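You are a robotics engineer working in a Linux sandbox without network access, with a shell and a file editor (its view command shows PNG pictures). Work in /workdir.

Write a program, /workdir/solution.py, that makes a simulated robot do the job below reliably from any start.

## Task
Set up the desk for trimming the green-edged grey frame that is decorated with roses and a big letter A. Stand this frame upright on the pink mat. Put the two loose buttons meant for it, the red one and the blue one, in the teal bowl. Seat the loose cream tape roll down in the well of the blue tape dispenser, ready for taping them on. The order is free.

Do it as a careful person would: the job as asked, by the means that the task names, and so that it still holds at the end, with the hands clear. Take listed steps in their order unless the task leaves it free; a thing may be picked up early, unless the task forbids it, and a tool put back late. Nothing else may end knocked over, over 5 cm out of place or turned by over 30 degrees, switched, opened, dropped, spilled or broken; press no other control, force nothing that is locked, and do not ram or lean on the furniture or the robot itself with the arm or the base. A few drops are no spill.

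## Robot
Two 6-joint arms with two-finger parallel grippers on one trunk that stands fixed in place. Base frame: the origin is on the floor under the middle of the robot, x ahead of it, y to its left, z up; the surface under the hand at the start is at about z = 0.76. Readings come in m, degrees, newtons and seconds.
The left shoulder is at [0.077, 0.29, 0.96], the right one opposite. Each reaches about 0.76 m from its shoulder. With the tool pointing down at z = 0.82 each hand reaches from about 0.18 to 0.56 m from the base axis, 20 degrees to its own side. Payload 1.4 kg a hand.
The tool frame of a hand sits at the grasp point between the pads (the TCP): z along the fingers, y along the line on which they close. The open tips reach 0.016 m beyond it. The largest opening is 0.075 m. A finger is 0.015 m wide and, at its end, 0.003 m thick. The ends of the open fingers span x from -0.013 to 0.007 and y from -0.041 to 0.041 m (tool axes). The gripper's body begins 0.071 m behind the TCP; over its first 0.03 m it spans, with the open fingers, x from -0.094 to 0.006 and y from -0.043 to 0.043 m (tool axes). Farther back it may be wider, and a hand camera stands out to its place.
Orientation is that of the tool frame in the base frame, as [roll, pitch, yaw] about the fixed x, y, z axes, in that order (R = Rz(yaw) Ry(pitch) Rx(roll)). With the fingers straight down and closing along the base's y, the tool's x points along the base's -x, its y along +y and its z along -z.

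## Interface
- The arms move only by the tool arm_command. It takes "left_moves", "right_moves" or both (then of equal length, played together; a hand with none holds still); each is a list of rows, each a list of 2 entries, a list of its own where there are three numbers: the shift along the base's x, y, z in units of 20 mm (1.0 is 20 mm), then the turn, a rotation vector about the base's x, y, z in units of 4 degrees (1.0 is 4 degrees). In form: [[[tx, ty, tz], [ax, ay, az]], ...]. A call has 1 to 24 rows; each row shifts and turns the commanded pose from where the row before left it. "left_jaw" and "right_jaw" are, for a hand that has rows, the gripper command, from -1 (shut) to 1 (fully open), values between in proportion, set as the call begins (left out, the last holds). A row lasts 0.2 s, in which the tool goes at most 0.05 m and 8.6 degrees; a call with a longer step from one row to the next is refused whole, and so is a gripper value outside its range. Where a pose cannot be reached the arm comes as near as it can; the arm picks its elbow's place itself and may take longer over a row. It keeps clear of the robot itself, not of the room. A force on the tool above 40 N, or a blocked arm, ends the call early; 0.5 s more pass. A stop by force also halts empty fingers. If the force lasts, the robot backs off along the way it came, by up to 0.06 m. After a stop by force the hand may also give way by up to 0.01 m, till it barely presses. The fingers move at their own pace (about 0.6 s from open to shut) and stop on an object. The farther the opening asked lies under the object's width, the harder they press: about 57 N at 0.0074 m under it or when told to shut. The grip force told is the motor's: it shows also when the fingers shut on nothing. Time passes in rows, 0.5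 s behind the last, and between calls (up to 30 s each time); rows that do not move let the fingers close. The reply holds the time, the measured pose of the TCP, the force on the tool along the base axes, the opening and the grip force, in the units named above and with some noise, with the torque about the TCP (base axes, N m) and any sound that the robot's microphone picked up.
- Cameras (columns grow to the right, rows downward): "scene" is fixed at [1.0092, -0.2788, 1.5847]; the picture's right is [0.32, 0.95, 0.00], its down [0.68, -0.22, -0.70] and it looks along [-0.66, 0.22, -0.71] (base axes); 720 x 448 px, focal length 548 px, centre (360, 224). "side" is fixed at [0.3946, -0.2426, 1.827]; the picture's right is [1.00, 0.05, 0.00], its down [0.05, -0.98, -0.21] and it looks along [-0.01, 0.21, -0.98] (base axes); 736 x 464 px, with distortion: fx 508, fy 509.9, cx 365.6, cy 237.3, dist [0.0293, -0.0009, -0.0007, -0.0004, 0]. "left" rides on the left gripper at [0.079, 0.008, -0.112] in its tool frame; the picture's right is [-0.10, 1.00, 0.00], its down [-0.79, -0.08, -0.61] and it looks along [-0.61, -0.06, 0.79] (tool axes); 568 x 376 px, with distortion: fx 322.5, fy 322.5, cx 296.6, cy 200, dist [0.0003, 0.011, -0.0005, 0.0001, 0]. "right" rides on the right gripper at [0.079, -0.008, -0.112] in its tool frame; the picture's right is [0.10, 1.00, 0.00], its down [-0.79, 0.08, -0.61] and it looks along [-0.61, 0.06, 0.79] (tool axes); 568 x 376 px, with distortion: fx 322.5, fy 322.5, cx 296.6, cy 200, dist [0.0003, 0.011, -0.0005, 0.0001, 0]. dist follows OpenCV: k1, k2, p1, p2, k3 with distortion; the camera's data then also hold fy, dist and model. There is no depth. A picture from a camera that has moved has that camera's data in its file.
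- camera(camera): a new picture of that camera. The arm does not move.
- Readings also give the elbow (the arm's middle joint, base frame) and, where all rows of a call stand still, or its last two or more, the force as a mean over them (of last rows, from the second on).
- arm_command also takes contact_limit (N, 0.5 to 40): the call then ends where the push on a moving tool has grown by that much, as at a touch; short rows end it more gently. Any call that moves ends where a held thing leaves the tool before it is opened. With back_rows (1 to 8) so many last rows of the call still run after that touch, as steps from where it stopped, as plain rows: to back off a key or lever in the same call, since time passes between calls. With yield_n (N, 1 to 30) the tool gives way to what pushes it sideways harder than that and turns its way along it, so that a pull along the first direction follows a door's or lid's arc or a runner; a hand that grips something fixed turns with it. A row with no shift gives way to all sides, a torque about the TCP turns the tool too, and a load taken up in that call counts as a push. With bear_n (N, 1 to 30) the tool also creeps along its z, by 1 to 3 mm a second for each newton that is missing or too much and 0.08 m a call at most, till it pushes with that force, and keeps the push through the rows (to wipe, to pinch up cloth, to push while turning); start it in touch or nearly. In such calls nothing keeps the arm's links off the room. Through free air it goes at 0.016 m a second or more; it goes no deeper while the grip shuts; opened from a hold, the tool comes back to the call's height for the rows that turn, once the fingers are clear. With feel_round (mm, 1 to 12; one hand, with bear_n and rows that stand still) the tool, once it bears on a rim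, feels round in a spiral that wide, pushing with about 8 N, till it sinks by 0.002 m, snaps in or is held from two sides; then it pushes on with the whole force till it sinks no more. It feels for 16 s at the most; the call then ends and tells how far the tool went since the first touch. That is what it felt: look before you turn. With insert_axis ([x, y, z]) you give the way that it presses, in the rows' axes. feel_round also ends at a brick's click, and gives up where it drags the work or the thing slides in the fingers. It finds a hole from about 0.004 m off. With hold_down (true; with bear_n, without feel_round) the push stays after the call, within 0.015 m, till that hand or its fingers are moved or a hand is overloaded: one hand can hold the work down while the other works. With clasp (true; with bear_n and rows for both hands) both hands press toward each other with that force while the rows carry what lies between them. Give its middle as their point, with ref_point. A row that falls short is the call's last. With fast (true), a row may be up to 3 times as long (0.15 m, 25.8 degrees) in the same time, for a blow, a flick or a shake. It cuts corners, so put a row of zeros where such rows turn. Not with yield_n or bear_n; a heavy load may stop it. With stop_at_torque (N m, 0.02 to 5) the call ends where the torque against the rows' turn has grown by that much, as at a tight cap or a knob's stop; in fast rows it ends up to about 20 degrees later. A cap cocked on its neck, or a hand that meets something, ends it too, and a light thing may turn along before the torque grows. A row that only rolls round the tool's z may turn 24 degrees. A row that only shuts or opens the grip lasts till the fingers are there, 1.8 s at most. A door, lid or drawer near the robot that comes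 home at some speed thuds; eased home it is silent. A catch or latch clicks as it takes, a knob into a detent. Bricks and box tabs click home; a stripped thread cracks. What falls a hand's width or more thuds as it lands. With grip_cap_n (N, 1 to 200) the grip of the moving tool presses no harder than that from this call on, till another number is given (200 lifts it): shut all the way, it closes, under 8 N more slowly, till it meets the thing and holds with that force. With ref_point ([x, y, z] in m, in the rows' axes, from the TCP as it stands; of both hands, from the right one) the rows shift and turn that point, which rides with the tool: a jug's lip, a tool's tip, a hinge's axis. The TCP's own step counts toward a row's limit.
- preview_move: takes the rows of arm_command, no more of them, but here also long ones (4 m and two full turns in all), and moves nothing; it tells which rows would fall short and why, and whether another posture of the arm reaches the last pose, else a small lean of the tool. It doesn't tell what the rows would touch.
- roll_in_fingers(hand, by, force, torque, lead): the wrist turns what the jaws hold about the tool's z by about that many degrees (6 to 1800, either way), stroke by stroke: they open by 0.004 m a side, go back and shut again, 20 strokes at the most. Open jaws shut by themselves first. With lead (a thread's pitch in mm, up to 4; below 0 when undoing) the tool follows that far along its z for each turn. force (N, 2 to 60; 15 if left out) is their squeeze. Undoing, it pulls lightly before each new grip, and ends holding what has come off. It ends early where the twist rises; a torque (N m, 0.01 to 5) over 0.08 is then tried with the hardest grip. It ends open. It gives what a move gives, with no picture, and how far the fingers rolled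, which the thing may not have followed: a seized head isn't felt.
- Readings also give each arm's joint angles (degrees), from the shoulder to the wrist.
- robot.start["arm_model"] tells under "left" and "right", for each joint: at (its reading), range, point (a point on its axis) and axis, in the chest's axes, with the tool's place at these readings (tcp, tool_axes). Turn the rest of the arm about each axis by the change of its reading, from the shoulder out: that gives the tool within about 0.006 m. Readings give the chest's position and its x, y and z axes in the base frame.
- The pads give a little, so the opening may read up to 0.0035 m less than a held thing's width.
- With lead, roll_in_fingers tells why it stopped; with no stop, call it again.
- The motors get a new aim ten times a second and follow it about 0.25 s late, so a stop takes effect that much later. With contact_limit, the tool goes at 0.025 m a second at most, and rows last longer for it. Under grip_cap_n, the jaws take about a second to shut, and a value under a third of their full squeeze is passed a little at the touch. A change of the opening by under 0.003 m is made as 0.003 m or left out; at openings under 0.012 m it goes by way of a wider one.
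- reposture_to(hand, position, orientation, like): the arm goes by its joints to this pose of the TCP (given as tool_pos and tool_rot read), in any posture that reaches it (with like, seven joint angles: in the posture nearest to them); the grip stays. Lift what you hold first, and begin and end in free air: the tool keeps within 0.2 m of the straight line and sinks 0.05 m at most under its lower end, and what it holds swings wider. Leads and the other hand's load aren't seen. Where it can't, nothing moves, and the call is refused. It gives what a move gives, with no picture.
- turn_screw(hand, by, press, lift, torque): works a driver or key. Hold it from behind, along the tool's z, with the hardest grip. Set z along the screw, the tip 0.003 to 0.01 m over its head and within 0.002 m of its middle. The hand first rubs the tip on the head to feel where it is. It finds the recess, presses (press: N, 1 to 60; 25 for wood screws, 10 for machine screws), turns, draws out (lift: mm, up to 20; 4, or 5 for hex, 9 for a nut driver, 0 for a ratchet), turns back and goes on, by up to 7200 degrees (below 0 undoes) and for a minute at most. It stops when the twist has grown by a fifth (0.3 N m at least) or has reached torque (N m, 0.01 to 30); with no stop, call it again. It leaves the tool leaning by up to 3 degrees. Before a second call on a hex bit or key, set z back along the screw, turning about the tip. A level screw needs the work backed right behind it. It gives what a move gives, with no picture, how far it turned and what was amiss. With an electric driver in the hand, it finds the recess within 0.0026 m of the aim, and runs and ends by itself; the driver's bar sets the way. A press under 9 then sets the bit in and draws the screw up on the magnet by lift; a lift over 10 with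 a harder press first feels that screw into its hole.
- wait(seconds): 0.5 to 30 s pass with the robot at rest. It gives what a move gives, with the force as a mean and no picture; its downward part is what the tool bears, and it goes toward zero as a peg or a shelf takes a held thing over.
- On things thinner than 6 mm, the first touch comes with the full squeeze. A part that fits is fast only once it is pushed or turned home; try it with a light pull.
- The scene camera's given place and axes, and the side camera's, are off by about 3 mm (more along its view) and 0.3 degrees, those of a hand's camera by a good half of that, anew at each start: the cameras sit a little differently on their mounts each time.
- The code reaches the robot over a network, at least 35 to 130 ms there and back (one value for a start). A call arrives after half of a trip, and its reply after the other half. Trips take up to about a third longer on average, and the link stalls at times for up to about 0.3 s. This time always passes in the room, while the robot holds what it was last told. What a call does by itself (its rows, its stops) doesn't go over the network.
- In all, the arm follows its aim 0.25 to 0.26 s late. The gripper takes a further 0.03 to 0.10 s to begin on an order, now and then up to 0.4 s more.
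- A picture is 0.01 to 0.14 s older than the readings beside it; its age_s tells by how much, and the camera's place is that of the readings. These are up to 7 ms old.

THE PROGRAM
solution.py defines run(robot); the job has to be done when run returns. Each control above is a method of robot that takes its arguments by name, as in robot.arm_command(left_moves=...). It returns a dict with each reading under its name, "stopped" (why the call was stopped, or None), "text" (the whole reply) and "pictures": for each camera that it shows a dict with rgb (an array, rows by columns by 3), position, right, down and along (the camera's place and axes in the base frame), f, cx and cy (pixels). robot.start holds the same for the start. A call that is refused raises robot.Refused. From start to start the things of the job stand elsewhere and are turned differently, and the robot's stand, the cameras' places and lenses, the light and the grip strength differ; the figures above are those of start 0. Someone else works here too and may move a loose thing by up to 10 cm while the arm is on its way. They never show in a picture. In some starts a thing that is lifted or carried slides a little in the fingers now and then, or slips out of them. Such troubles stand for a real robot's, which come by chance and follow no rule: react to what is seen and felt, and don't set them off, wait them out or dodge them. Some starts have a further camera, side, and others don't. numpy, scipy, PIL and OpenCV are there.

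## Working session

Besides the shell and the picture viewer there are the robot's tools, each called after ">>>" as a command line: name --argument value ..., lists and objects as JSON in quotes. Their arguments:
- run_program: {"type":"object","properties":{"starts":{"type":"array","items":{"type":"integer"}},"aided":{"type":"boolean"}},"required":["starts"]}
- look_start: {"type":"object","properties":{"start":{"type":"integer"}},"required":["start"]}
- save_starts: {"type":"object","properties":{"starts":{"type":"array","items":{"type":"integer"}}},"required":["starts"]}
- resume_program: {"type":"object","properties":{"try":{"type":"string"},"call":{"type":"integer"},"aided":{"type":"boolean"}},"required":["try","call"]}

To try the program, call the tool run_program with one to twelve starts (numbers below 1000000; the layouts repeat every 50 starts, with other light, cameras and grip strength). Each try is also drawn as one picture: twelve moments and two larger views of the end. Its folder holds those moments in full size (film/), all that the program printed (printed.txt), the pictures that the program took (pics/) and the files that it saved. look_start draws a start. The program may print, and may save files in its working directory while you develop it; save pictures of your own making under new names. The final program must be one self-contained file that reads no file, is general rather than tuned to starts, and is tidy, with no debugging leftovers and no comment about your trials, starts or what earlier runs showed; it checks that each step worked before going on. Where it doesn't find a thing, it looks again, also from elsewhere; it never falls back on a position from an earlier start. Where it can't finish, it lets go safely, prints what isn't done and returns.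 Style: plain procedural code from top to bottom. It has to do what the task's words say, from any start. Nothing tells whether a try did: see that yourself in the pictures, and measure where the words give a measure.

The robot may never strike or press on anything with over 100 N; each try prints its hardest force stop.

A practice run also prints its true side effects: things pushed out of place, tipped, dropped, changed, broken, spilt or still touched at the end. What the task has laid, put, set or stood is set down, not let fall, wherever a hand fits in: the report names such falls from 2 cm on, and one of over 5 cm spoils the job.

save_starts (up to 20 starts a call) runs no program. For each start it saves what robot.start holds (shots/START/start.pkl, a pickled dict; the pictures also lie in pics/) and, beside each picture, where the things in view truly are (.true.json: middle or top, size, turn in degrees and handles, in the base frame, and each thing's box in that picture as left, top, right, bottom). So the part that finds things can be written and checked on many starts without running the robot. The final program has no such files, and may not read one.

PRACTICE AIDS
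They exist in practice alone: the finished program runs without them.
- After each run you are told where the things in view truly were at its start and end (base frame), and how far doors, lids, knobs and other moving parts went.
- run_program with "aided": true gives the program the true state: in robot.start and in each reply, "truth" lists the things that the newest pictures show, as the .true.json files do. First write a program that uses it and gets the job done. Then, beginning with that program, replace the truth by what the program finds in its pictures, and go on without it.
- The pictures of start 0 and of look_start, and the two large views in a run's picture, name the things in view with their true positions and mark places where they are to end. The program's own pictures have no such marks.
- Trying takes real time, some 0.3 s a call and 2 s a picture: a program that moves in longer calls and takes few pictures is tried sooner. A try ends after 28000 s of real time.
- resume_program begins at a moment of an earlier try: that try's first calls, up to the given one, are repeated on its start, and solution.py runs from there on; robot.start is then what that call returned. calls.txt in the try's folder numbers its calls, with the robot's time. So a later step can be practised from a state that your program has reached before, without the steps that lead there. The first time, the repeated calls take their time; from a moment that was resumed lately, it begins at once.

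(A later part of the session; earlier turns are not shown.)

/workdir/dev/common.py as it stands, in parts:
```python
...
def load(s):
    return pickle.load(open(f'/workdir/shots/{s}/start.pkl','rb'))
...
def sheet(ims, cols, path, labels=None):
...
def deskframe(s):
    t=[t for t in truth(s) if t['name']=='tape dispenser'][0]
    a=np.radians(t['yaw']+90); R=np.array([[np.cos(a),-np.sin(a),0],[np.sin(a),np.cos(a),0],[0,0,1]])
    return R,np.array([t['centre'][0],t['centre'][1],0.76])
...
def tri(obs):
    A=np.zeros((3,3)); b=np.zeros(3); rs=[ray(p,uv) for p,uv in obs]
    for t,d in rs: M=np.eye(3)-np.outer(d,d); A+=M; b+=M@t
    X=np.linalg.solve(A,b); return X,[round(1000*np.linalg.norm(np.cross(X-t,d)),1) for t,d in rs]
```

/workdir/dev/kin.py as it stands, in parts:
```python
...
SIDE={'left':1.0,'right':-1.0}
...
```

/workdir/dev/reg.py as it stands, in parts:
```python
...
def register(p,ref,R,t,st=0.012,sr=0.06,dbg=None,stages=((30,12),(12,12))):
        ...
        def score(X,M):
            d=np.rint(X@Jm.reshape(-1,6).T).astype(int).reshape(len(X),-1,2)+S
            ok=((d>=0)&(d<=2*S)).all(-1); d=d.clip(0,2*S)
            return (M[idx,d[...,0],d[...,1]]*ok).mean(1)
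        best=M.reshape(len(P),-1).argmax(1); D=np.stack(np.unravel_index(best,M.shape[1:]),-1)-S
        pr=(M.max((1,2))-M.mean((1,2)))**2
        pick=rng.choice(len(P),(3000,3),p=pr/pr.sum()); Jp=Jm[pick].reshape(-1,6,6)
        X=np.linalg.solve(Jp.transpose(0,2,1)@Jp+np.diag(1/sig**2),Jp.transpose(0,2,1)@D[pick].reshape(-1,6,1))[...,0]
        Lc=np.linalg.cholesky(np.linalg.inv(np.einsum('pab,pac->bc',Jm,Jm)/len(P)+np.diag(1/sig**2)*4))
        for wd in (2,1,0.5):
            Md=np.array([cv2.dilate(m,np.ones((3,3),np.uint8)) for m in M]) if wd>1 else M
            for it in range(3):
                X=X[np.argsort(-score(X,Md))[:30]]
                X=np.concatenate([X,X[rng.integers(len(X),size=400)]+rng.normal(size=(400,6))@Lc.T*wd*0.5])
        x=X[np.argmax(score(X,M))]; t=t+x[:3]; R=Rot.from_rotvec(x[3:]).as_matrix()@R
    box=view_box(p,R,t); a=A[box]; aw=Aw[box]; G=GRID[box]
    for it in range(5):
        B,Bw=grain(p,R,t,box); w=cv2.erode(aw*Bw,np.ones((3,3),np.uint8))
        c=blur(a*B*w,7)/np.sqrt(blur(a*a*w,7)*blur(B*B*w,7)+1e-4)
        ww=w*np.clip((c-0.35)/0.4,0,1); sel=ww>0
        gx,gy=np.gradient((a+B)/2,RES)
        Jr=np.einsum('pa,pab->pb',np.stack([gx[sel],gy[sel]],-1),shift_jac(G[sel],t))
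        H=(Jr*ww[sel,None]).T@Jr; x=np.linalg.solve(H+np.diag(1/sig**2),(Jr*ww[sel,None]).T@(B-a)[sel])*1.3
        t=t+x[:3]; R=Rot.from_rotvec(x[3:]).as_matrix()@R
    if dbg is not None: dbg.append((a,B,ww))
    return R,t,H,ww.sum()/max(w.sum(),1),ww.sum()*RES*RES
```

View /workdir/tmp/s.png

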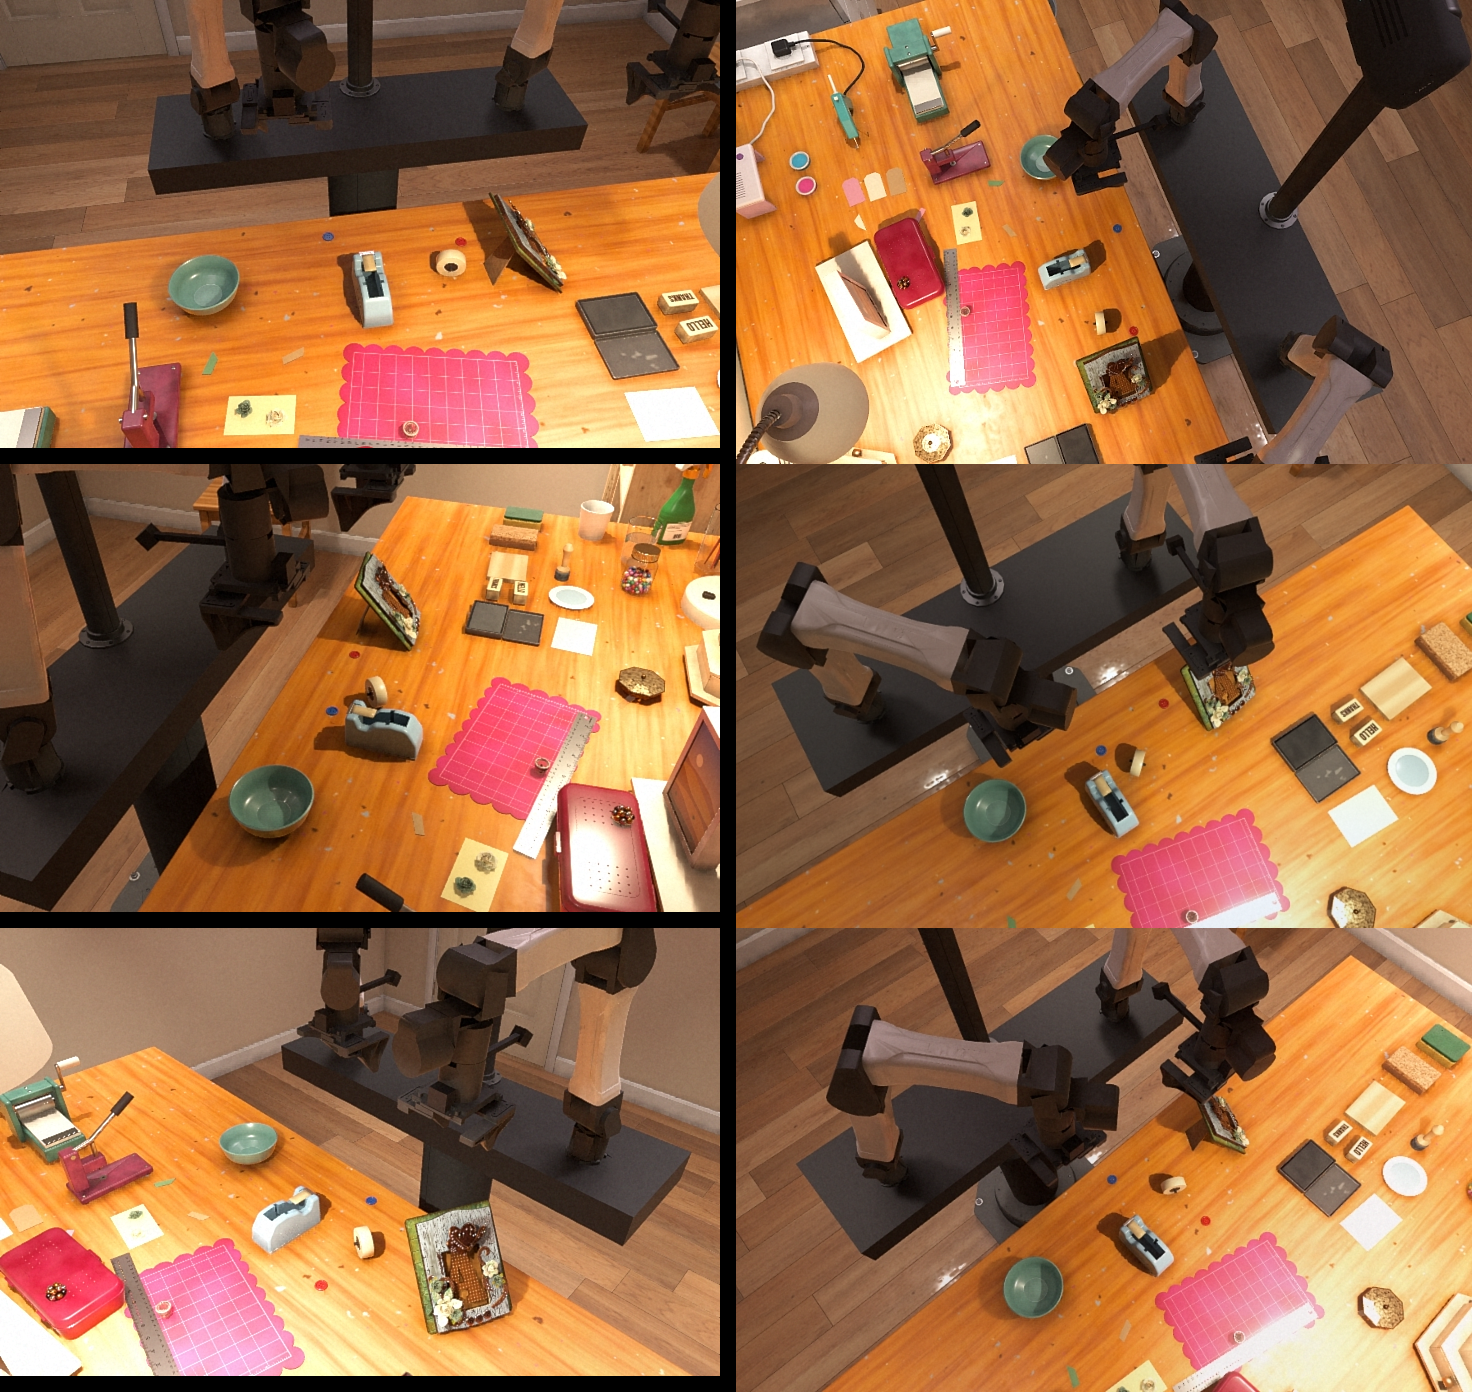

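```bash
cd /workdir/dev; python3 -c "
from common import *
from kin import *
np.set_printoptions(precision=2,suppress=True,linewidth=200)
st,LOG,MOV=pickle.load(open('/workdir/runs/005_start7/log.pkl','rb'))
ims=[];lab=[]
for k,(tag,c,p,r,q,tr) in enumerate(LOG):
    if c in SIDE: print(k,tag,c,q[c],np.array(p['position']),np.array(p['along'])) if k%2==0 else 0
for k in range(2,len(LOG),max(1,len(LOG)//6)):
    ims.append(LOG[k][2]['rgb']); lab.append(k)
sheet(ims[:6],3,'/workdir/tmp/s.png',lab)
for s in (1,):
    d=load(s); A,o=deskframe(s)
    X,e=tri([(d['pictures']['side'],(811-736,415)),(d['pictures']['scene'],(775,215))]); print(X,e,A.T@(X-o))
print([ (s,round(np.degrees(np.arctan2(deskframe(s)[0][1,0],deskframe(s)[0][0,0]))),deskframe(s)[1][:2].round(2).tolist()) for s in range(40)])
"
```

```text
2  right [ 16.57  29.78  88.81  29.97  97.3  101.03] [ 0.49 -0.05  1.02] [ 0.52 -0.58 -0.63]
4  right [  4.93  11.88 105.25  36.25  75.38 -40.3 ] [ 0.37 -0.34  0.99] [ 0.61  0.68 -0.39]
6  right [ 20.69 -21.19 135.78  30.15 103.37 -44.85] [ 0.25 -0.34  1.03] [ 0.68  0.55 -0.5 ]
8  right [ 11.11  36.11  80.83  32.3   79.07 105.62] [ 0.52 -0.08  1.04] [ 0.45 -0.37 -0.81]
10  right [ 5.39 38.54 70.02 66.73 94.05 95.67] [ 0.5  -0.14  1.01] [ 0.12 -0.66 -0.74]
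12  right [ 6.76 27.23 90.44 34.69 94.94 18.81] [ 0.39 -0.23  0.97] [ 0.9  -0.1  -0.41]
14  right [ 28.09   5.38 121.34  32.44  78.01 -31.95] [ 0.29 -0.24  0.96] [ 0.38  0.79 -0.49]
16  right [12.18 49.7  43.82 51.75 92.02 -5.95] [ 0.5  -0.23  1.01] [ 0.91  0.29 -0.31]
18  right [21.6 36.6 66.6 71.6 91.6 11.6] [ 0.35 -0.17  1.04] [ 0.67  0.18 -0.72]
20  left [ 21.35  41.23  52.7   51.54  92.61 -14.77] [0.46 0.19 1.03] [ 0.8  -0.5  -0.34]
22  left [ 30.76  10.95 101.    54.61  79.08  72.78] [0.25 0.04 1.07] [ 0.58  0.13 -0.8 ]
24  left [40.68 20.9  86.36 62.07 85.13 59.25] [0.24 0.01 1.06] [ 0.66 -0.01 -0.75]
26  left [ 31.87   9.32 102.72  49.8   76.8  106.68] [ 0.3  -0.01  1.1 ] [ 0.37  0.26 -0.89]
28  left [ 31.97  30.29  75.77  52.7  120.59  77.34] [0.39 0.   1.  ] [ 0.75  0.59 -0.29]
30  left [ 67.77  19.51  93.96  31.46 118.6    1.26] [0.21 0.01 1.  ] [ 0.65 -0.71 -0.25]
32  left [ 21.99  -6.68 119.06  45.88  89.56  98.4 ] [0.29 0.07 1.07] [ 0.47  0.46 -0.75]
34  left [ 44.42  25.51  73.82  77.34 104.22  68.53] [ 0.24 -0.    1.06] [ 0.73  0.29 -0.62]
36  left [31.6 26.6 61.6 76.6 91.6 11.6] [0.3  0.13 1.11] [ 0.73 -0.35 -0.59]
[0.84 0.14 1.31] [np.float64(16.8), np.float64(16.8)] [0.39 0.2  0.55]
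[(0, 0, [0.45, -0.11]), (1, 0, [0.45, -0.06]), (2, 0, [0.45, -0.01]), (3, 0, [0.5, -0.01]), (4, 0, [0.5, -0.06]), (5, 0, [0.55, -0.16]), (6, 0, [0.5, -0.01]), (7, 0, [0.45, -0.06]), (8, 45, [0.57, -0.01]), (9, 0, [0.5, -0.11]), (10, 0, [0.5, -0.06]), (11, 45, [0.57, -0.01]), (12, 0, [0.5, -0.06]), (13, 0, [0.45, -0.01]), (14, 0, [0.5, -0.11]), (15, 0, [0.4, -0.06]), (16, 0, [0.5, -0.06]), (17, 45, [0.57, -0.08]), (18, 0, [0.45, -0.06]), (19, 0, [0.45, -0.01]), (20, 0, [0.45, -0.11]), (21, 0, [0.45, -0.06]), (22, 0, [0.5, -0.11]), (23, 45, [0.64, -0.01]), (24, 0, [0.5, -0.01]), (25, 0, [0.45, -0.06]), (26, 0, [0.45, -0.06]), (27, 0, [0.45, -0.01]), (28, 0, [0.5, -0.11]), (29, 0, [0.45, -0.06]), (30, 0, [0.5, -0.06]), (31, 0, [0.5, -0.06]), (32, 0, [0.5, -0.11]), (33, 0, [0.5, -0.01]), (34, 0, [0.45, -0.06]), (35, 0, [0.45, -0.11]), (36, 0, [0.4, -0.01]), (37, 0, [0.5, -0.11]), (38, 45, [0.5, -0.01]), (39, 0, [0.5, -0.06])]
```

View /workdir/tmp/s.png

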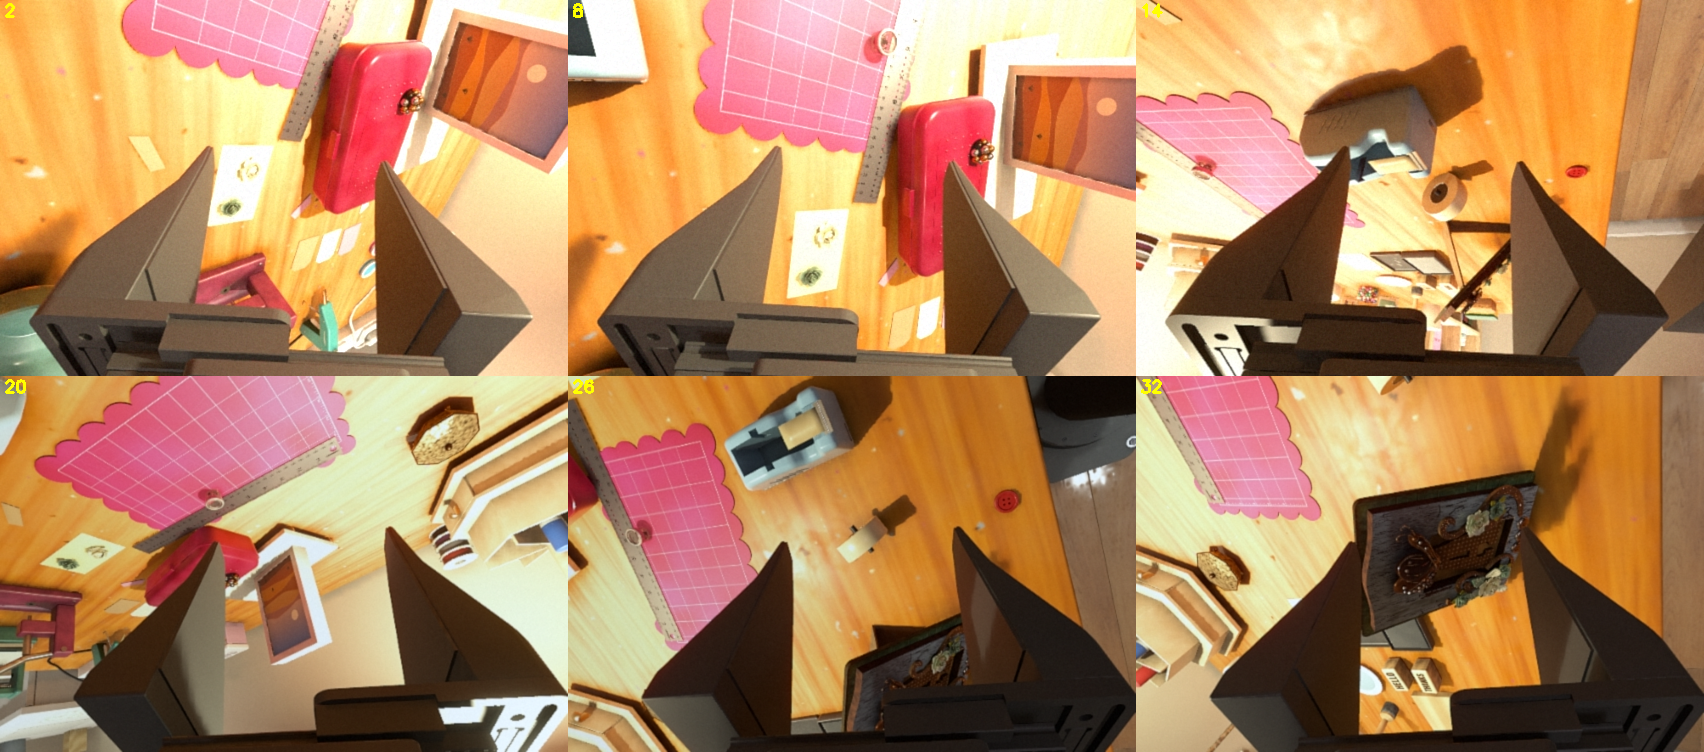

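```bash
cd /workdir/dev; python3 -c "
from common import *
from kin import *
np.set_printoptions(precision=2,suppress=True,linewidth=220)
for run in ('004_start4','005_start4','005_start7','006_start4'):
    try: st,LOG,MOV=pickle.load(open(f'/workdir/runs/{run}/log.pkl','rb'))
    except Exception as e: continue
    for h in SIDE:
        M=[m for m in MOV if m[1]==h and not m[6]['stopped']]
        if not M: continue
        dq=np.array([m[3]-m[2] for m in M]); lag=np.array([m[3]-m[5] for m in M])
        out=[]
        for j in range(6):
            s=(np.abs(dq[:,j])>3)&(np.abs(lag[:,j])<3)
            A=np.c_[np.ones(s.sum()),np.sign(dq[s,j])]; x=np.linalg.lstsq(A,lag[s,j],rcond=None)[0]
            out.append(f'{x[0]:5.2f} {x[1]:4.2f}({(A@x-lag[s,j]).std():.2f})')
        print(run,h,len(M),' | '.join(out))
print(MOV[3][6]['text']); print(MOV[3][6].keys())
"; ls /workdir/runs; grep -c . /workdir/runs/004_start4/say.txt; sed -n 1,60p /workdir/runs/004_start4/say.txt | cut -c1-230
```

```text
005_start4 left 38 -0.02 0.20(0.19) |  0.09 0.54(0.31) | -0.40 0.23(0.37) |  0.29 0.35(0.24) |  0.12 0.39(0.17) | -0.01 0.29(0.24)
005_start4 right 38  0.10 0.28(0.23) | -0.16 0.50(0.38) | -0.03 0.39(0.56) | -0.10 0.42(0.38) |  0.09 0.33(0.16) |  0.12 0.41(0.27)
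005_start7 left 38 -0.04 0.16(0.12) |  0.19 0.64(0.27) | -0.31 0.54(0.31) |  0.12 0.37(0.26) |  0.03 0.32(0.19) |  0.04 0.23(0.18)
005_start7 right 38 -0.03 0.24(0.13) | -0.07 0.55(0.24) |  0.21 0.33(0.55) | -0.30 0.15(0.43) |  0.03 0.30(0.19) | -0.04 0.36(0.18)
006_start4 left 22  0.04 0.26(0.17) |  0.09 0.43(0.46) | -0.11 0.51(0.44) |  0.05 0.42(0.43) |  0.06 0.44(0.25) |  0.14 0.40(0.27)
006_start4 right 24 -0.06 0.16(0.24) | -0.13 0.54(0.50) | -0.27 0.01(0.67) |  0.24 0.22(0.59) | -0.05 0.40(0.18) | -0.01 0.38(0.23)
time: 16.6
left_tool_pos: [0.3954, 0.3031, 0.9586]
left_tool_rot: [-173.6, 11.8, -164.7]
left_contact_force: [3.8, 0.8, -0.2]
left_torque: [0.04, 0.06, -0.12]
left_finger_gap: 0.0749
left_grasp_force: 0.0
left_joint angles: [-4.0, 11.3, 0.0, 96.4, 59.4, 86.0, 11.1]
left_elbow: [0.132, 0.305, 1.2188]
right_tool_pos: [0.2331, -0.5042, 1.1282]
right_tool_rot: [-179.6, 29.5, 130.0]
right_contact_force: [0.4, 1.6, -1.6]
right_torque: [-0.04, -0.03, -0.08]
right_finger_gap: 0.0749
right_grasp_force: 0.0
right_joint angles: [-49.3, -9.4, 0.0, 79.8, 80.1, 90.7, 0.5]
right_elbow: [0.0448, -0.283, 1.2201]
left joints allow a turn about the tool's z of: [130.0, -110.0]
chest position: [-0.0001, -0.0, 0.9601]
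chest axes: [[1.0, 0.0, 0.0], [0.0, 1.0, 0.0], [0.0, 0.0, 1.0]]
dict_keys(['stopped', 'text', 'time', 'left_tool_pos', 'left_tool_rot', 'left_contact_force', 'left_torque', 'left_finger_gap', 'left_grasp_force', 'left_joint angles', 'left_elbow', 'right_tool_pos', 'right_tool_rot', 'right_contact_force', 'right_torque', 'right_finger_gap', 'right_grasp_force', 'right_joint angles', 'right_elbow', "left joints allow a turn about the tool's z of", 'chest position', 'chest axes', 'truth', 'pictures'])
003_start0
004_start4
004_start7
005_start4
005_start7
006_start4grep: /workdir/runs/004_start4/say.txt: No such file or directory
sed: can't read /workdir/runs/004_start4/say.txt: No such file or directory
```

```bash
mkdir -p /workdir/dev/src; cd /workdir/dev; cat > src/p1.py <<'EOF'
"""Stand the decorated frame on the pink mat, seat the tape roll, put two buttons in the bowl.

Places are kept in the frame of the scene camera. Each picture of a hand's camera is laid onto the
wood grain that this camera sees, which tells where the hand truly is. Things are found by fitting
simple models of their colours and edges to the pictures.
"""
import cv2
import numpy as np
from scipy import ndimage
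from scipy.spatial import cKDTree
from scipy.spatial.transform import Rotation

DESK = 0.76
X, Y, Z = np.eye(3)
SIDE = {"left": 1.0, "right": -1.0}
state = {}
arms = {}
things = {}
rng = np.random.default_rng(0)


# ---------------------------------------------------------------- geometry

def unit(v):
    return v / np.linalg.norm(v, axis=-1, keepdims=True)


def pose(rotation=np.eye(3), place=(0.0, 0.0, 0.0)):
    """4 x 4 poses from rotations and places, with any leading axes."""
    shape = np.broadcast_shapes(np.shape(rotation)[:-2], np.shape(place)[:-1])
    T = np.zeros(shape + (4, 4))
    T[..., :3, :3], T[..., :3, 3], T[..., 3, 3] = rotation, place, 1
    return T


def shift(by):
    return pose(place=by)


def twist(x):
    """Poses from a shift (m) and a rotation vector (rad)."""
    x = np.asarray(x, float)
    rotation = Rotation.from_rotvec(x.reshape(-1, 6)[:, 3:]).as_matrix()
    return pose(rotation.reshape(x.shape[:-1] + (3, 3)), x[..., :3])


def untwist(T):
    turns = Rotation.from_matrix(T[..., :3, :3].reshape(-1, 3, 3)).as_rotvec()
    return np.concatenate([T[..., :3, 3], turns.reshape(T.shape[:-2] + (3,))], -1)


def turn(axis, degrees):
    vector = np.radians(degrees)[..., None] * axis
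    return twist(np.concatenate([0 * vector, vector], -1))


def inverse(T):
    rotation = np.swapaxes(T[..., :3, :3], -1, -2)
    return pose(rotation, -(rotation @ T[..., :3, 3:])[..., 0])


def carry(T, points):
    return points @ np.swapaxes(T[..., :3, :3], -1, -2) + T[..., None, :3, 3]


def standing(x, y, yaw):
    return shift(np.stack(np.broadcast_arrays(x, y, DESK), -1)) @ turn(Z, yaw)


def block(*axes):
    return np.stack(np.meshgrid(*axes, indexing="ij"), -1).reshape(-1, len(axes))


def span(low, high, step):
    return np.linspace(low, high, int(round((high - low) / step)) + 1)


# ---------------------------------------------------------------- the arms

UPPER_ARM, FOREARM, WRIST, HAND, CRANK, BEND = 0.264, 0.2522, 0.0739, 0.1664, 0.044, np.radians(13.76)
LOW = np.array([-148.0, -88, 24, -88, 2, -118])
HIGH = np.array([173.0, 118, 175, 88, 178, 118])
FRICTION = np.array([0.22, 0.55, 0.4, 0.33, 0.35, 0.33])
PARK = np.array([-50.0, -10, 80, 80, 90, 0])


def arm_plane(azimuth, pitch):
    """A direction in the arm's upright plane, pitched from straight up, and that plane's normal."""
    out = np.stack([np.cos(azimuth), np.sin(azimuth), 0 * azimuth], -1)
    return np.sin(pitch)[..., None] * out + np.cos(pitch)[..., None] * Z, np.cross(Z, out)


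def shoulder(hand):
    return np.array([0.06, 0.3 * SIDE[hand], 0.96])


def chain(hand, q):
    """Tool pose, elbow and wrist at the joint angles q."""
    side, q = SIDE[hand], np.radians(q)
    azimuth, pitch = -side * q[..., 0], q[..., 1:4].sum(-1)
    along, normal = arm_plane(azimuth, pitch)
    across = np.cross(normal, along)
    elbow = shoulder(hand) + 0.02 * np.cross(normal, Z) + UPPER_ARM * arm_plane(azimuth, q[..., 1])[0]
    wrist = elbow + FOREARM * arm_plane(azimuth, q[..., 1] + q[..., 2] - BEND)[0]
    swing, roll = side * (q[..., 4:5] - np.pi / 2), -side * q[..., 5:6]
    z = np.cos(swing) * along + np.sin(swing) * normal
    x = np.cos(roll) * across + np.sin(roll) * np.cross(z, across)
    tool = pose(np.stack([x, np.cross(z, x), z], -1), wrist + WRIST * along + HAND * z + CRANK * x)
    return tool, elbow, wrist


def solve_joints(hand, T):
    """Joint angles for the tool pose T, NaN where it is out of reach."""
    side, x, z = SIDE[hand], T[..., :3, 0], T[..., :3, 2]
    v = T[..., :3, 3] - HAND * z - CRANK * x - shoulder(hand)
    azimuth = np.arctan2(v[..., 1], v[..., 0])
    pitch = np.arctan2(z[..., 0] * np.cos(azimuth) + z[..., 1] * np.sin(azimuth), z[..., 2]) % (2 * np.pi)
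    along, normal = arm_plane(azimuth, pitch)
    across = np.cross(normal, along)
    out, up = np.hypot(v[..., 0], v[..., 1]) - 0.02 - WRIST * np.sin(pitch), v[..., 2] - WRIST * np.cos(pitch)
    cosine = (out**2 + up**2 - UPPER_ARM**2 - FOREARM**2) / (2 * UPPER_ARM * FOREARM)
    elbow = np.arccos(np.where(np.abs(cosine) < 1, cosine, np.nan))
    lift = np.arctan2(out, up) - np.arctan2(FOREARM * np.sin(elbow), UPPER_ARM + FOREARM * np.cos(elbow))
    swing = np.arcsin(np.clip((z * normal).sum(-1), -1, 1))
    roll = np.arctan2((x * np.cross(z, across)).sum(-1), (x * across).sum(-1))
    return np.degrees(np.stack([-side * azimuth, lift, elbow + BEND, pitch - lift - elbow - BEND,
                                np.pi / 2 + side * swing, -side * roll], -1))


def margin(q):
    """Degrees left to the nearest joint limit."""
    return np.nan_to_num(np.minimum(q - LOW, HIGH - q).min(-1), nan=-99.0)


# How far an arm may lie off its readings: six joint offsets, a twist of the whole arm about the
# middle of the desk, and a twist of the tool that holds only near the present posture.
ERROR_SPREAD = np.array([1.5, 1.5, 2, 3, 2.5, 2] + [0.007] * 2 + [0.004] + [0.007] * 3 + [0.0015] * 3 + [0.005] * 3)
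MIDDLE = shift([0.45, 0, DESK])


def true_pose(hand, q, error=None):
    error = arms[hand]["error"] if error is None else error
    whole = MIDDLE @ twist(error[..., 6:12]) @ inverse(MIDDLE)
    return whole @ chain(hand, q + error[..., :6])[0] @ twist(error[..., 12:])


def joints_for(hand, T):
    """The joint readings at which the tool truly has the pose T."""
    error = arms[hand]["error"]
    whole = MIDDLE @ twist(error[6:12]) @ inverse(MIDDLE)
    return solve_joints(hand, inverse(whole) @ T @ inverse(twist(error[12:]))) - error[:6]


def joints(hand):
    return np.array(state["reply"][hand + "_joint angles"])[[0, 1, 3, 4, 5, 6]]


def tool(hand):
    return true_pose(hand, joints(hand))


def gap(hand):
    return state["reply"][hand + "_finger_gap"]


def send(hand, aims, **options):
    """Play a list of joint aims as rows. False if the arm did not get through them."""
    arm = arms[hand]
    for first in range(0, len(aims), 24):
        part = aims[first:first + 24]
        T = chain(hand, np.vstack([arm["aim"], part]))[0]
        shifts = np.diff(T[:, :3, 3], axis=0) / 0.02
        turns = np.degrees(untwist(T[1:] @ inverse(T[:-1]))[:, 3:]) / 4
        rows = np.stack([shifts, turns], 1).tolist()
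        state["reply"] = state["robot"].arm_command(**{hand + "_moves": rows}, **options)
        arm["aim"] = part[-1]
        if state["reply"]["stopped"] or np.abs(joints(hand) - arm["aim"]).max() > 7:
            arm["aim"], arm["drag"] = joints(hand), np.zeros(6)
            return False
    return True


def follow(hand, path, speed, exact=False, **options):
    """Go through these joint readings, easing in and out and leading each joint by its friction.

    With exact, whatever else now lies between aim and reading is taken to last.
    """
    arm = arms[hand]
    path = np.vstack([joints(hand), path])
    path = np.vstack([np.linspace(a, b, 12, endpoint=False) for a, b in zip(path, path[1:])] + [path[-1]])
    offset, drags = arm["aim"] - path[0] - arm["drag"], [arm["drag"]]
    for change in np.diff(path, axis=0):
        drags.append(np.clip(drags[-1] + 3 * change, -FRICTION, FRICTION))
    aims = path + drags + offset * np.linspace(1, float(exact), len(path))[:, None]
    T = chain(hand, aims)[0]
    steps = untwist(inverse(T[:-1]) @ T[1:])
    length = np.maximum(np.linalg.norm(steps[:, :3], axis=1), 0.33 * np.linalg.norm(steps[:, 3:], axis=1))
    done = np.r_[0, np.cumsum(length + 1e-9)]
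    count = int(done[-1] / (0.2 * speed)) + 3
    pace = np.minimum(np.minimum(np.arange(count), np.arange(count)[::-1]) + 1, 3)
    marks = np.r_[np.cumsum(pace) / pace.sum(), 1] * done[-1]
    arm["drag"] = drags[-1]
    return send(hand, np.stack([np.interp(marks, done, column) for column in aims.T], 1), **options)


def line(hand, start, end, count=6):
    """Joint readings along the straight way between two tool poses."""
    part = np.linspace(0, 1, count + 1)[1:, None]
    T = start @ twist(part * untwist(inverse(start) @ end))
    return joints_for(hand, T)


def slide(hand, end, speed=0.05, **options):
    path = line(hand, tool(hand), end)
    return margin(path).min() > -3 and follow(hand, np.clip(path, LOW - 3, HIGH), speed, **options)


def trim(hand, goal, tolerance, tries=4):
    """Correct the tool's pose till it lies within the tolerance of the goal."""
    for _ in range(tries):
        miss = untwist(inverse(goal) @ tool(hand))
        if np.linalg.norm(miss * [1, 1, 1, 0.05, 0.05, 0.05]) < tolerance:
            return True
        if not slide(hand, goal, exact=True):
            return False
    return np.linalg.norm(tool(hand)[:3, 3] - goal[:3, 3]) < tolerance


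def set_fingers(hand, opening, rows=1, **options):
    options[hand + "_jaw"] = float(np.clip(opening / 0.0375 - 1, -1, 1))
    return send(hand, np.tile(arms[hand]["aim"], (rows, 1)), **options)


EOF
cat > src/p2.py <<'EOF'
# ---------------------------------------------------------------- pictures

CELL = 0.0015
GRID = block(np.arange(0.05, 1.0, CELL), np.arange(-0.65, 0.65, CELL), [DESK]).reshape(634, -1, 3)
FINGER = [[(0.008, 0.016, 0.003), (-0.006, 0.016, 0.003), (0.009, -0.03, 0.018), (-0.042, -0.03, 0.018)],
          [(0.009, -0.03, 0.018), (-0.042, -0.03, 0.018), (0.011, -0.068, 0.03), (-0.095, -0.056, 0.03)]]


def blur(image, sigma):
    return cv2.GaussianBlur(image, (0, 0), sigma)


def project(picture, points):
    """Pixels of points in the picture; far outside it for points that are not in front of it."""
    c = ((points - picture["pose"][:3, 3]) @ picture["pose"][:3, :3]).astype(np.float32)
    depth = np.maximum(c[..., 2], 0.005)
    x, y = np.clip(c[..., 0] / depth, -3, 3), np.clip(c[..., 1] / depth, -3, 3)
    k1, k2, p1, p2, k3 = picture["lens"]
    r2 = np.minimum(x * x + y * y, 2)
    gain = 1 + r2 * (k1 + r2 * (k2 + r2 * k3))
    u = picture["f"] * (x * gain + 2 * p1 * x * y + p2 * (r2 + 2 * x * x)) + picture["cx"]
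    v = picture["fy"] * (y * gain + 2 * p2 * x * y + p1 * (r2 + 2 * y * y)) + picture["cy"]
    return np.stack([u, v], -1).astype(np.float32)


def sample(image, pixels, smooth=cv2.INTER_LINEAR):
    """The image at the pixels (rows by columns by 2), zero outside it."""
    return cv2.remap(image, pixels, None, smooth)


def ramp(value, zero, one):
    return np.clip((value - zero) / (one - zero), 0, 1)


def hues(rgb):
    """Logarithms of red over green and of blue over green, and the brightness."""
    r, g, b = np.moveaxis(blur(rgb.astype(np.float32), 0.7) + 8, -1, 0)
    return np.log(r / g), np.log(b / g), (r + g + b) / 3 - 8


def gripper_mask(picture, hand):
    """1 where the hand's camera sees past its own gripper."""
    mask = np.ones(picture["rgb"].shape[:2], np.uint8)
    T = picture["pose"] @ inverse(arms[hand]["mount"])
    parts = [block([-0.097, 0.012], [-0.052, 0.052], [-0.057, -0.08])]
    for side in (-1, 1):
        parts += [np.array([(x, side * (gap(hand) / 2 + y), z) for x, z, thick in part for y in (0, thick)])
                  for part in FINGER]
    for part in parts:
        cv2.fillConvexPoly(mask, cv2.convexHull(np.rint(project(picture, carry(T, part))).astype(np.int32)), 0)
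    return cv2.erode(mask, np.ones((9, 9), np.uint8))


def arms_mask(picture):
    """1 where a fixed camera sees past both arms."""
    mask = np.ones(picture["rgb"].shape[:2], np.uint8)
    for hand in SIDE:
        centres, radii = arm_balls(hand, joints(hand), gap(hand))
        sizes = picture["f"] * radii / np.linalg.norm(centres - picture["pose"][:3, 3], axis=1)
        for pixel, size in zip(project(picture, centres), sizes):
            cv2.circle(mask, (int(pixel[0]), int(pixel[1])), int(size) + 2, 0, -1)
    return mask


def unpack(raw):
    u, _, vt = np.linalg.svd(np.array([raw["right"], raw["down"], raw["along"]]).T)
    lens = raw.get("dist")
    return {"rgb": np.asarray(raw["rgb"]), "pose": pose(u @ vt, raw["position"]), "f": float(raw["f"]),
            "fy": float(raw.get("fy", raw["f"])), "cx": float(raw["cx"]), "cy": float(raw["cy"]),
            "lens": [0.0] * 5 if lens is None else [float(k) for k in lens]}


def footprint(picture, points):
    """The length on the desk that one pixel covers at these points."""
    eye = picture["pose"][:3, 3]
    return ((points - eye) ** 2).sum(-1) / (eye[2] - DESK) / picture["f"]


def seen_part(picture):
    """The slice of GRID that the picture shows sharply enough."""
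    coarse = GRID[::8, ::8]
    i, j = np.nonzero(sample(picture["open"], project(picture, coarse)) * (footprint(picture, coarse) < 0.005))
    if not len(i):
        return np.s_[:32, :32]
    return np.s_[max(0, 8 * i.min() - 16):8 * i.max() + 16, max(0, 8 * j.min() - 16):8 * j.max() + 16]


def grain(picture, part):
    """The fine pattern of the desk and the mat as seen from above, and where it is valid."""
    points = GRID[part]
    pixels, size = project(picture, points), footprint(picture, points)
    r, g, b = np.moveaxis(blur(picture["rgb"].astype(np.float32), 0.8) + 1, -1, 0)
    flat = ((r > 45) & (r > 1.04 * g) & (r > 1.3 * b) & ((r > 1.9 * b) | (r > 130))).astype(np.uint8)
    flat = cv2.morphologyEx(flat, cv2.MORPH_CLOSE, np.ones((7, 7), np.uint8)) * picture["open"]
    flat = cv2.erode(flat, np.ones((3, 3), np.uint8), borderValue=0)
    valid = (sample(flat, pixels, cv2.INTER_NEAREST) * (size < 0.005)).astype(np.float32)
    light = picture["rgb"].astype(np.float32) @ np.float32([0.15, 0.7, 0.15])
    typical = np.median(size[valid > 0]) if valid.any() else CELL
    if typical < CELL:
        light = blur(light, 0.5 * CELL / typical)
    light = np.log(sample(light, pixels, cv2.INTER_CUBIC).clip(0) + 10)

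    def mean(image, sigma):
        return blur(image * valid, sigma) / (blur(valid, sigma) + 1e-4)

    detail = mean(light, 0.9) - mean(light, 3.5)
    return detail / np.sqrt(mean(detail**2, 5) + 0.008**2) * valid, valid


def add_to_map(picture):
    part = seen_part(picture)
    pattern, valid = grain(picture, part)
    weight = blur(valid, 2) * valid * (CELL / np.maximum(footprint(picture, GRID[part]), CELL)) ** 2
    total = state["weight"][part] + weight
    state["map"][part] += (pattern - state["map"][part]) * weight / (total + 1e-6)
    state["weight"][part] = total


def desk_motion(points, eye):
    """How what a camera sees at these desk points moves with a twist of the camera about its eye."""
    rays = points - eye
    slides = np.stack([axis - np.outer(rays @ axis / rays[:, 2], Z) for axis in (X, Y)], 1)
    return np.concatenate([slides, np.cross(rays[:, None], slides)], -1)


def nudge(picture, by):
    picture["pose"] = pose(twist(by)[:3, :3] @ picture["pose"][:3, :3], picture["pose"][:3, 3] + by[:3])


def match_patches(picture, reach, spread):
    """Move the picture's pose to where most of its patches agree with the map, within reach cells."""
    part, half = seen_part(picture), 12
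    pattern, valid = grain(picture, part)
    known = np.pad(state["map"], reach)[part[0].start or 0:, part[1].start or 0:]
    valid = valid * (state["weight"][part] > 0)
    corners = [(i, j) for i in range(0, len(valid) - 2 * half, half) for j in range(0, valid.shape[1] - 2 * half, half)
               if valid[i:i + 2 * half, j:j + 2 * half].mean() > 0.6]
    if len(corners) < 8:
        return
    corners = np.array(corners)[rng.permutation(len(corners))[:250]]
    wide = 2 * (half + reach)
    fits = np.array([cv2.matchTemplate(known[i:i + wide, j:j + wide], pattern[i:i + 2 * half, j:j + 2 * half],
                                       cv2.TM_CCOEFF_NORMED) for i, j in corners]).clip(0) ** 2
    motion = desk_motion(GRID[part][tuple(corners.T + half)], picture["pose"][:3, 3]) / CELL
    prior, count = np.diag(spread**-2), len(corners)

    def agreement(twists, table):
        cells = np.rint(twists @ motion.reshape(-1, 6).T).astype(int).reshape(len(twists), count, 2) + reach
        inside = ((cells >= 0) & (cells <= 2 * reach)).all(-1)
        cells = cells.clip(0, 2 * reach)
        return (table[np.arange(count), cells[..., 0], cells[..., 1]] * inside).mean(1)

    peaks = np.stack(np.unravel_index(fits.reshape(count, -1).argmax(1), fits.shape[1:]), -1) - reach
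    trust = (fits.max((1, 2)) - fits.mean((1, 2))) ** 2 + 1e-9
    picks = rng.choice(count, (3000, 3), p=trust / trust.sum())
    rows = motion[picks].reshape(-1, 6, 6).transpose(0, 2, 1)
    twists = np.linalg.solve(rows @ rows.transpose(0, 2, 1) + prior, rows @ peaks[picks].reshape(-1, 6, 1))[..., 0]
    stir = np.linalg.cholesky(np.linalg.inv(np.einsum("pab,pac->bc", motion, motion) / count + 4 * prior))
    widened = ndimage.maximum_filter(fits, (1, 3, 3))
    for step in np.repeat([1.0, 0.5, 0.25], 3):
        twists = twists[np.argsort(-agreement(twists, widened if step == 1 else fits))[:30]]
        twists = np.vstack([twists, twists[rng.integers(30, size=400)] + step * rng.normal(size=(400, 6)) @ stir.T])
    nudge(picture, twists[agreement(twists, fits).argmax()])


def register(picture, spread):
    """Lay the picture onto the map of the grain. Gives the covariance of its new pose, or None."""
    before = picture["pose"]
    if spread[3:].max() > 0.015:
        match_patches(picture, 36, spread)
    match_patches(picture, 12, spread)
    part = seen_part(picture)
    known = state["map"][part]
    for _ in range(5):
        pattern, valid = grain(picture, part)
        valid = cv2.erode(valid * (state["weight"][part] > 0), np.ones((3, 3), np.uint8))
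        energy = blur(known**2 * valid, 7) * blur(pattern**2 * valid, 7)
        weight = valid * ramp(blur(known * pattern * valid, 7) / np.sqrt(energy + 1e-4), 0.35, 0.75)
        used = weight > 0
        slope = np.stack(np.gradient((known + pattern) / 2, CELL), -1)[used]
        rows = np.einsum("pa,pab->pb", slope, desk_motion(GRID[part][used], picture["pose"][:3, 3]))
        information = rows.T * weight[used] @ rows + np.diag(spread**-2)
        nudge(picture, 1.3 * np.linalg.solve(information, rows.T * weight[used] @ (pattern - known)[used]))
    picture["quality"] = weight.sum() / max(valid.sum(), 1)
    picture["area"] = weight.sum() * CELL**2
    if picture["quality"] < 0.22 or picture["area"] < 0.001:
        picture["pose"] = before
        return None
    return 20 * np.linalg.inv(information) + np.diag([0.0004] * 3 + [0.0015] * 3) ** 2


def about_eye(T, base):
    """The twist about the camera's eye, in base axes, that leads from the pose base to T."""
    return np.concatenate([T[..., :3, 3] - base[:3, 3], untwist(T @ inverse(base))[..., 3:]], -1)


def place_hand_picture(hand, picture):
    """Find the true pose of a hand's picture, and learn the arm's error from it (a Kalman filter)."""
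    arm = arms[hand]
    q = solve_joints(hand, picture["pose"] @ inverse(arm["mount"]))
    keep = np.r_[np.ones(12), np.full(6, 0.93 * np.exp(-np.linalg.norm(q - arm["seen_at"]) / 40))]
    arm["error"], arm["seen_at"] = arm["error"] * keep, q
    arm["doubt"] = arm["doubt"] * np.outer(keep, keep) + np.diag((1 - keep**2) * ERROR_SPREAD**2)
    expected = picture["pose"] = true_pose(hand, q) @ arm["mount"]
    picture["open"] = gripper_mask(picture, hand)
    slope = about_eye(true_pose(hand, q, arm["error"] + 1e-4 * np.eye(18)) @ arm["mount"], expected).T / 1e-4
    doubt = slope @ arm["doubt"] @ slope.T
    noise = register(picture, 1.5 * np.sqrt(np.diag(doubt)))
    picture["placed"] = False
    if noise is not None:
        miss = about_eye(picture["pose"], expected)
        picture["miss"] = miss
        picture["chi"] = miss @ np.linalg.solve(doubt + noise, miss)
        picture["placed"] = picture["chi"] < 300 * picture["quality"] ** 2 + 10
    if picture["placed"]:
        gain, before = arm["doubt"] @ slope.T @ np.linalg.inv(doubt + noise), arm["error"]
        for _ in range(3):
            miss = about_eye(picture["pose"], true_pose(hand, q) @ arm["mount"])
            arm["error"] = before + gain @ (miss + slope @ (arm["error"] - before))
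        arm["doubt"] = arm["doubt"] - gain @ slope @ arm["doubt"]
    picture["pose"] = true_pose(hand, q) @ arm["mount"]


def look(camera):
    picture = unpack(state["robot"].camera(camera=camera)["pictures"][camera])
    picture["camera"] = camera
    if camera in SIDE:
        place_hand_picture(camera, picture)
    else:
        picture["pose"] = state["fixed"].get(camera, picture["pose"])
        picture["open"] = arms_mask(picture)
    return picture


EOF
cat > src/p4a.py <<'EOF'
def arm_balls(hand, q, opening):
    """Centres and radii of balls that cover the gripper and the forearm."""
    finger = [(0.003, 0.001, 0.011, 0.005), (-0.004, 0.001, 0.011, 0.005), (0.001, 0.003, 0, 0.007),
              (-0.01, 0.003, 0, 0.007), (0, 0.006, -0.017, 0.01), (-0.02, 0.006, -0.017, 0.01)]
    finger += [(x, 0.01, -0.038, 0.013) for x in (-0.002, -0.022, -0.042)]
    finger += [(x, 0.014, -0.063, 0.017) for x in (-0.004, -0.03, -0.055, -0.08)]
    balls = [(x, side * (opening / 2 + y), z, r) for x, y, z, r in finger for side in (-1, 1)]
    balls += [(x, y, -0.08, 0.026) for x in (-0.077, -0.044, -0.011) for y in (-0.028, 0, 0.028)]
    balls += [(-0.044, 0, z, 0.046) for z in (-0.12, -0.16, -0.2)]
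    balls += [(0.087, 0.008 * SIDE[hand], -0.124, 0.022), (0.055, 0, -0.14, 0.018), (0.02, 0, -0.155, 0.018)]
    balls = np.array(balls)
    _, elbow, wrist = chain(hand, q + arms[hand]["error"][:6])
    forearm = elbow[..., None, :] + np.linspace(0, 1, 5)[:, None] * (wrist - elbow)[..., None, :]
    return np.concatenate([carry(true_pose(hand, q), balls[:, :3]), forearm], -2), np.r_[balls[:, 3], [0.055] * 5]


def begin(robot):
    state.update(robot=robot, reply=robot.start, fixed={})
    for hand in SIDE:
        read = pose(Rotation.from_euler("xyz", robot.start[hand + "_tool_rot"], degrees=True).as_matrix(),
                    robot.start[hand + "_tool_pos"])
        arms[hand] = {"aim": joints(hand), "drag": np.zeros(6), "seen_at": joints(hand), "error": np.zeros(18),
                      "doubt": np.diag(ERROR_SPREAD**2),
                      "mount": inverse(read) @ unpack(robot.start["pictures"][hand])["pose"]}
    state["map"], state["weight"] = np.zeros((2,) + GRID.shape[:2], np.float32)
EOF
cat > lib.py <<'EOF'
import sys, os, glob, pickle, time
sys.path.insert(0,'/workdir/dev')
def source(parts): return ''.join(open(f'/workdir/dev/src/{p}.py').read() for p in parts)
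def load_parts(g, parts):
    for p in parts:
        f=f'/workdir/dev/src/{p}.py'; exec(compile(open(f).read(),f,'exec'),g)
EOF
cat > t20.py <<'EOF'
from lib import *; import common as C
load_parts(globals(),['p1','p2','p4a'])
import types, kin
np.set_printoptions(precision=3,suppress=True,linewidth=200)
print(GRID.shape)
ims=[]; Q=[]
for s in range(40):
    d=C.load(s); begin(types.SimpleNamespace(start=d))
    for h in SIDE:
        T=chain(h,joints(h))[0]; e=np.abs(T[:3,3]-d[h+'_tool_pos']).max(); assert e<0.001,(s,e); assert np.abs(solve_joints(h,T)-joints(h)).max()<1e-6
        Q.append(np.r_[joints(h),T[:3,3]])
        if s<3:
            p=unpack(d['pictures'][h]); m=gripper_mask(p,h); im=p['rgb'].copy(); im[cv2.Canny(m*255,10,20)>0]=(0,255,255); ims.append(im)
Q=np.array(Q); print(Q[::2].min(0),Q[::2].max(0)); print(Q[1::2].min(0),Q[1::2].max(0))
C.sheet(ims,3,'/workdir/tmp/s.png')
# survey poses
h='left'; p=unpack(d['pictures'][h]); p['open']=gripper_mask(p,h)
q=rng.uniform([-20,-45,40,10,50,-112],[75,45,130,83,130,112],(40000,6)); c,r=arm_balls(h,q,0.075)
ok=((c[...,2]-r).min(1)>1.0)&((c[...,1]-r).min(1)>-0.1)&(np.hypot(c[...,0]-0.06,c[...,1]-0.3).max(1)<0.45)&((c[...,0]-r).min(1)>-0.13)&((c[...,1]).max(1)<0.5); q=q[ok][:5000]; print(len(q))
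G=block(span(0.18,0.78,0.03),span(-0.12,0.48,0.03),[DESK+0.02])[None]; W=np.where((G[0,:,0]<0.6),1,0.6); V=[]
for qq in q:
    p['pose']=true_pose(h,qq)@arms[h]['mount']; dd=G[0]-p['pose'][:3,3]; st=-unit(dd)[:,2]
    V.append(sample(p['open'],project(p,G))[0]*ramp(st,0.4,0.95))
V=np.array(V); import itertools
for n in (2,3):
  best=None
  for t in range(30):
    I=list(rng.integers(len(q),size=n))
    for it in range(4):
        for k in range(n):
            o=[I[j] for j in range(n) if j!=k]; I[k]=np.argmax((np.maximum(V,V[o].max(0))+0.2*(V+V[o].sum(0)).clip(0,2))@W-0.15*np.abs(q[:,None]-q[o]).max(2).min(1))
    sc=V[I].max(0)@W/W.sum()
    if best is None or sc>best[0]: best=(sc,list(I))
  print(best[0]); print(q[best[1]].round()); print((true_pose(h,q[best[1]])@arms[h]['mount'])[:,:3,3])
  for row in V[best[1]].max(0).reshape(21,21): print(''.join(str(min(9,int(v*10))) for v in row))
EOF
python3 t20.py
```

```text
(634, 867, 3)
[-40.8     4.2    76.6    78.6    89.4   -40.6     0.239   0.042   0.993] [45.5   20.    96.5   87.3   90.7   45.3    0.341  0.494  1.028]
[-0.1   -2.    78.6   79.2   89.5   -0.3    0.227 -0.302  0.997] [44.9   18.6   96.6   87.6   90.5   44.8    0.329 -0.048  1.035]
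5000
0.8045159004361294
[[  35.    0.   64.   78.  128. -104.]
 [  32.  -35.   94.   82.   99. -111.]]
[[0.354 0.249 1.373]
 [0.258 0.318 1.298]]
067788890000999999000
667788890000999999000
677788899000999999900
677788899009999999900
667788899999999999990
667788899999999999999
667788899999999999999
667778889999999999999
666778889999999999999
666777899999999999999
566679999999999999999
566699999998809999999
556889999999009999998
558888999999999999998
577888899999999999888
777788888999999988888
677778888888888888887
467777788888888888877
446777777888888887777
344677777777777777777
330066777777777777766
0.8884048042204981
[[  53.   -8.   94.   69.  100. -105.]
 [  35.    0.   64.   78.  128. -104.]
 [  47.    6.   82.   81.  115. -110.]]
[[0.344 0.131 1.217]
 [0.354 0.249 1.373]
 [0.392 0.133 1.231]]
788899000999990977666
788999099999990997766
889999999999998999776
889999999999999999976
889999999999999999996
889999999999999999999
889999999999999999999
889999999999999999999
899999999999999999999
889999999999999999999
889999999999999999999
888999999999999999999
788999999999909999998
788899999999999999998
778888999999999999888
777888888999999988888
677778888888888888887
067777788888888888877
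006777777888888887777
000677777777777777777
000066777777777777766
```

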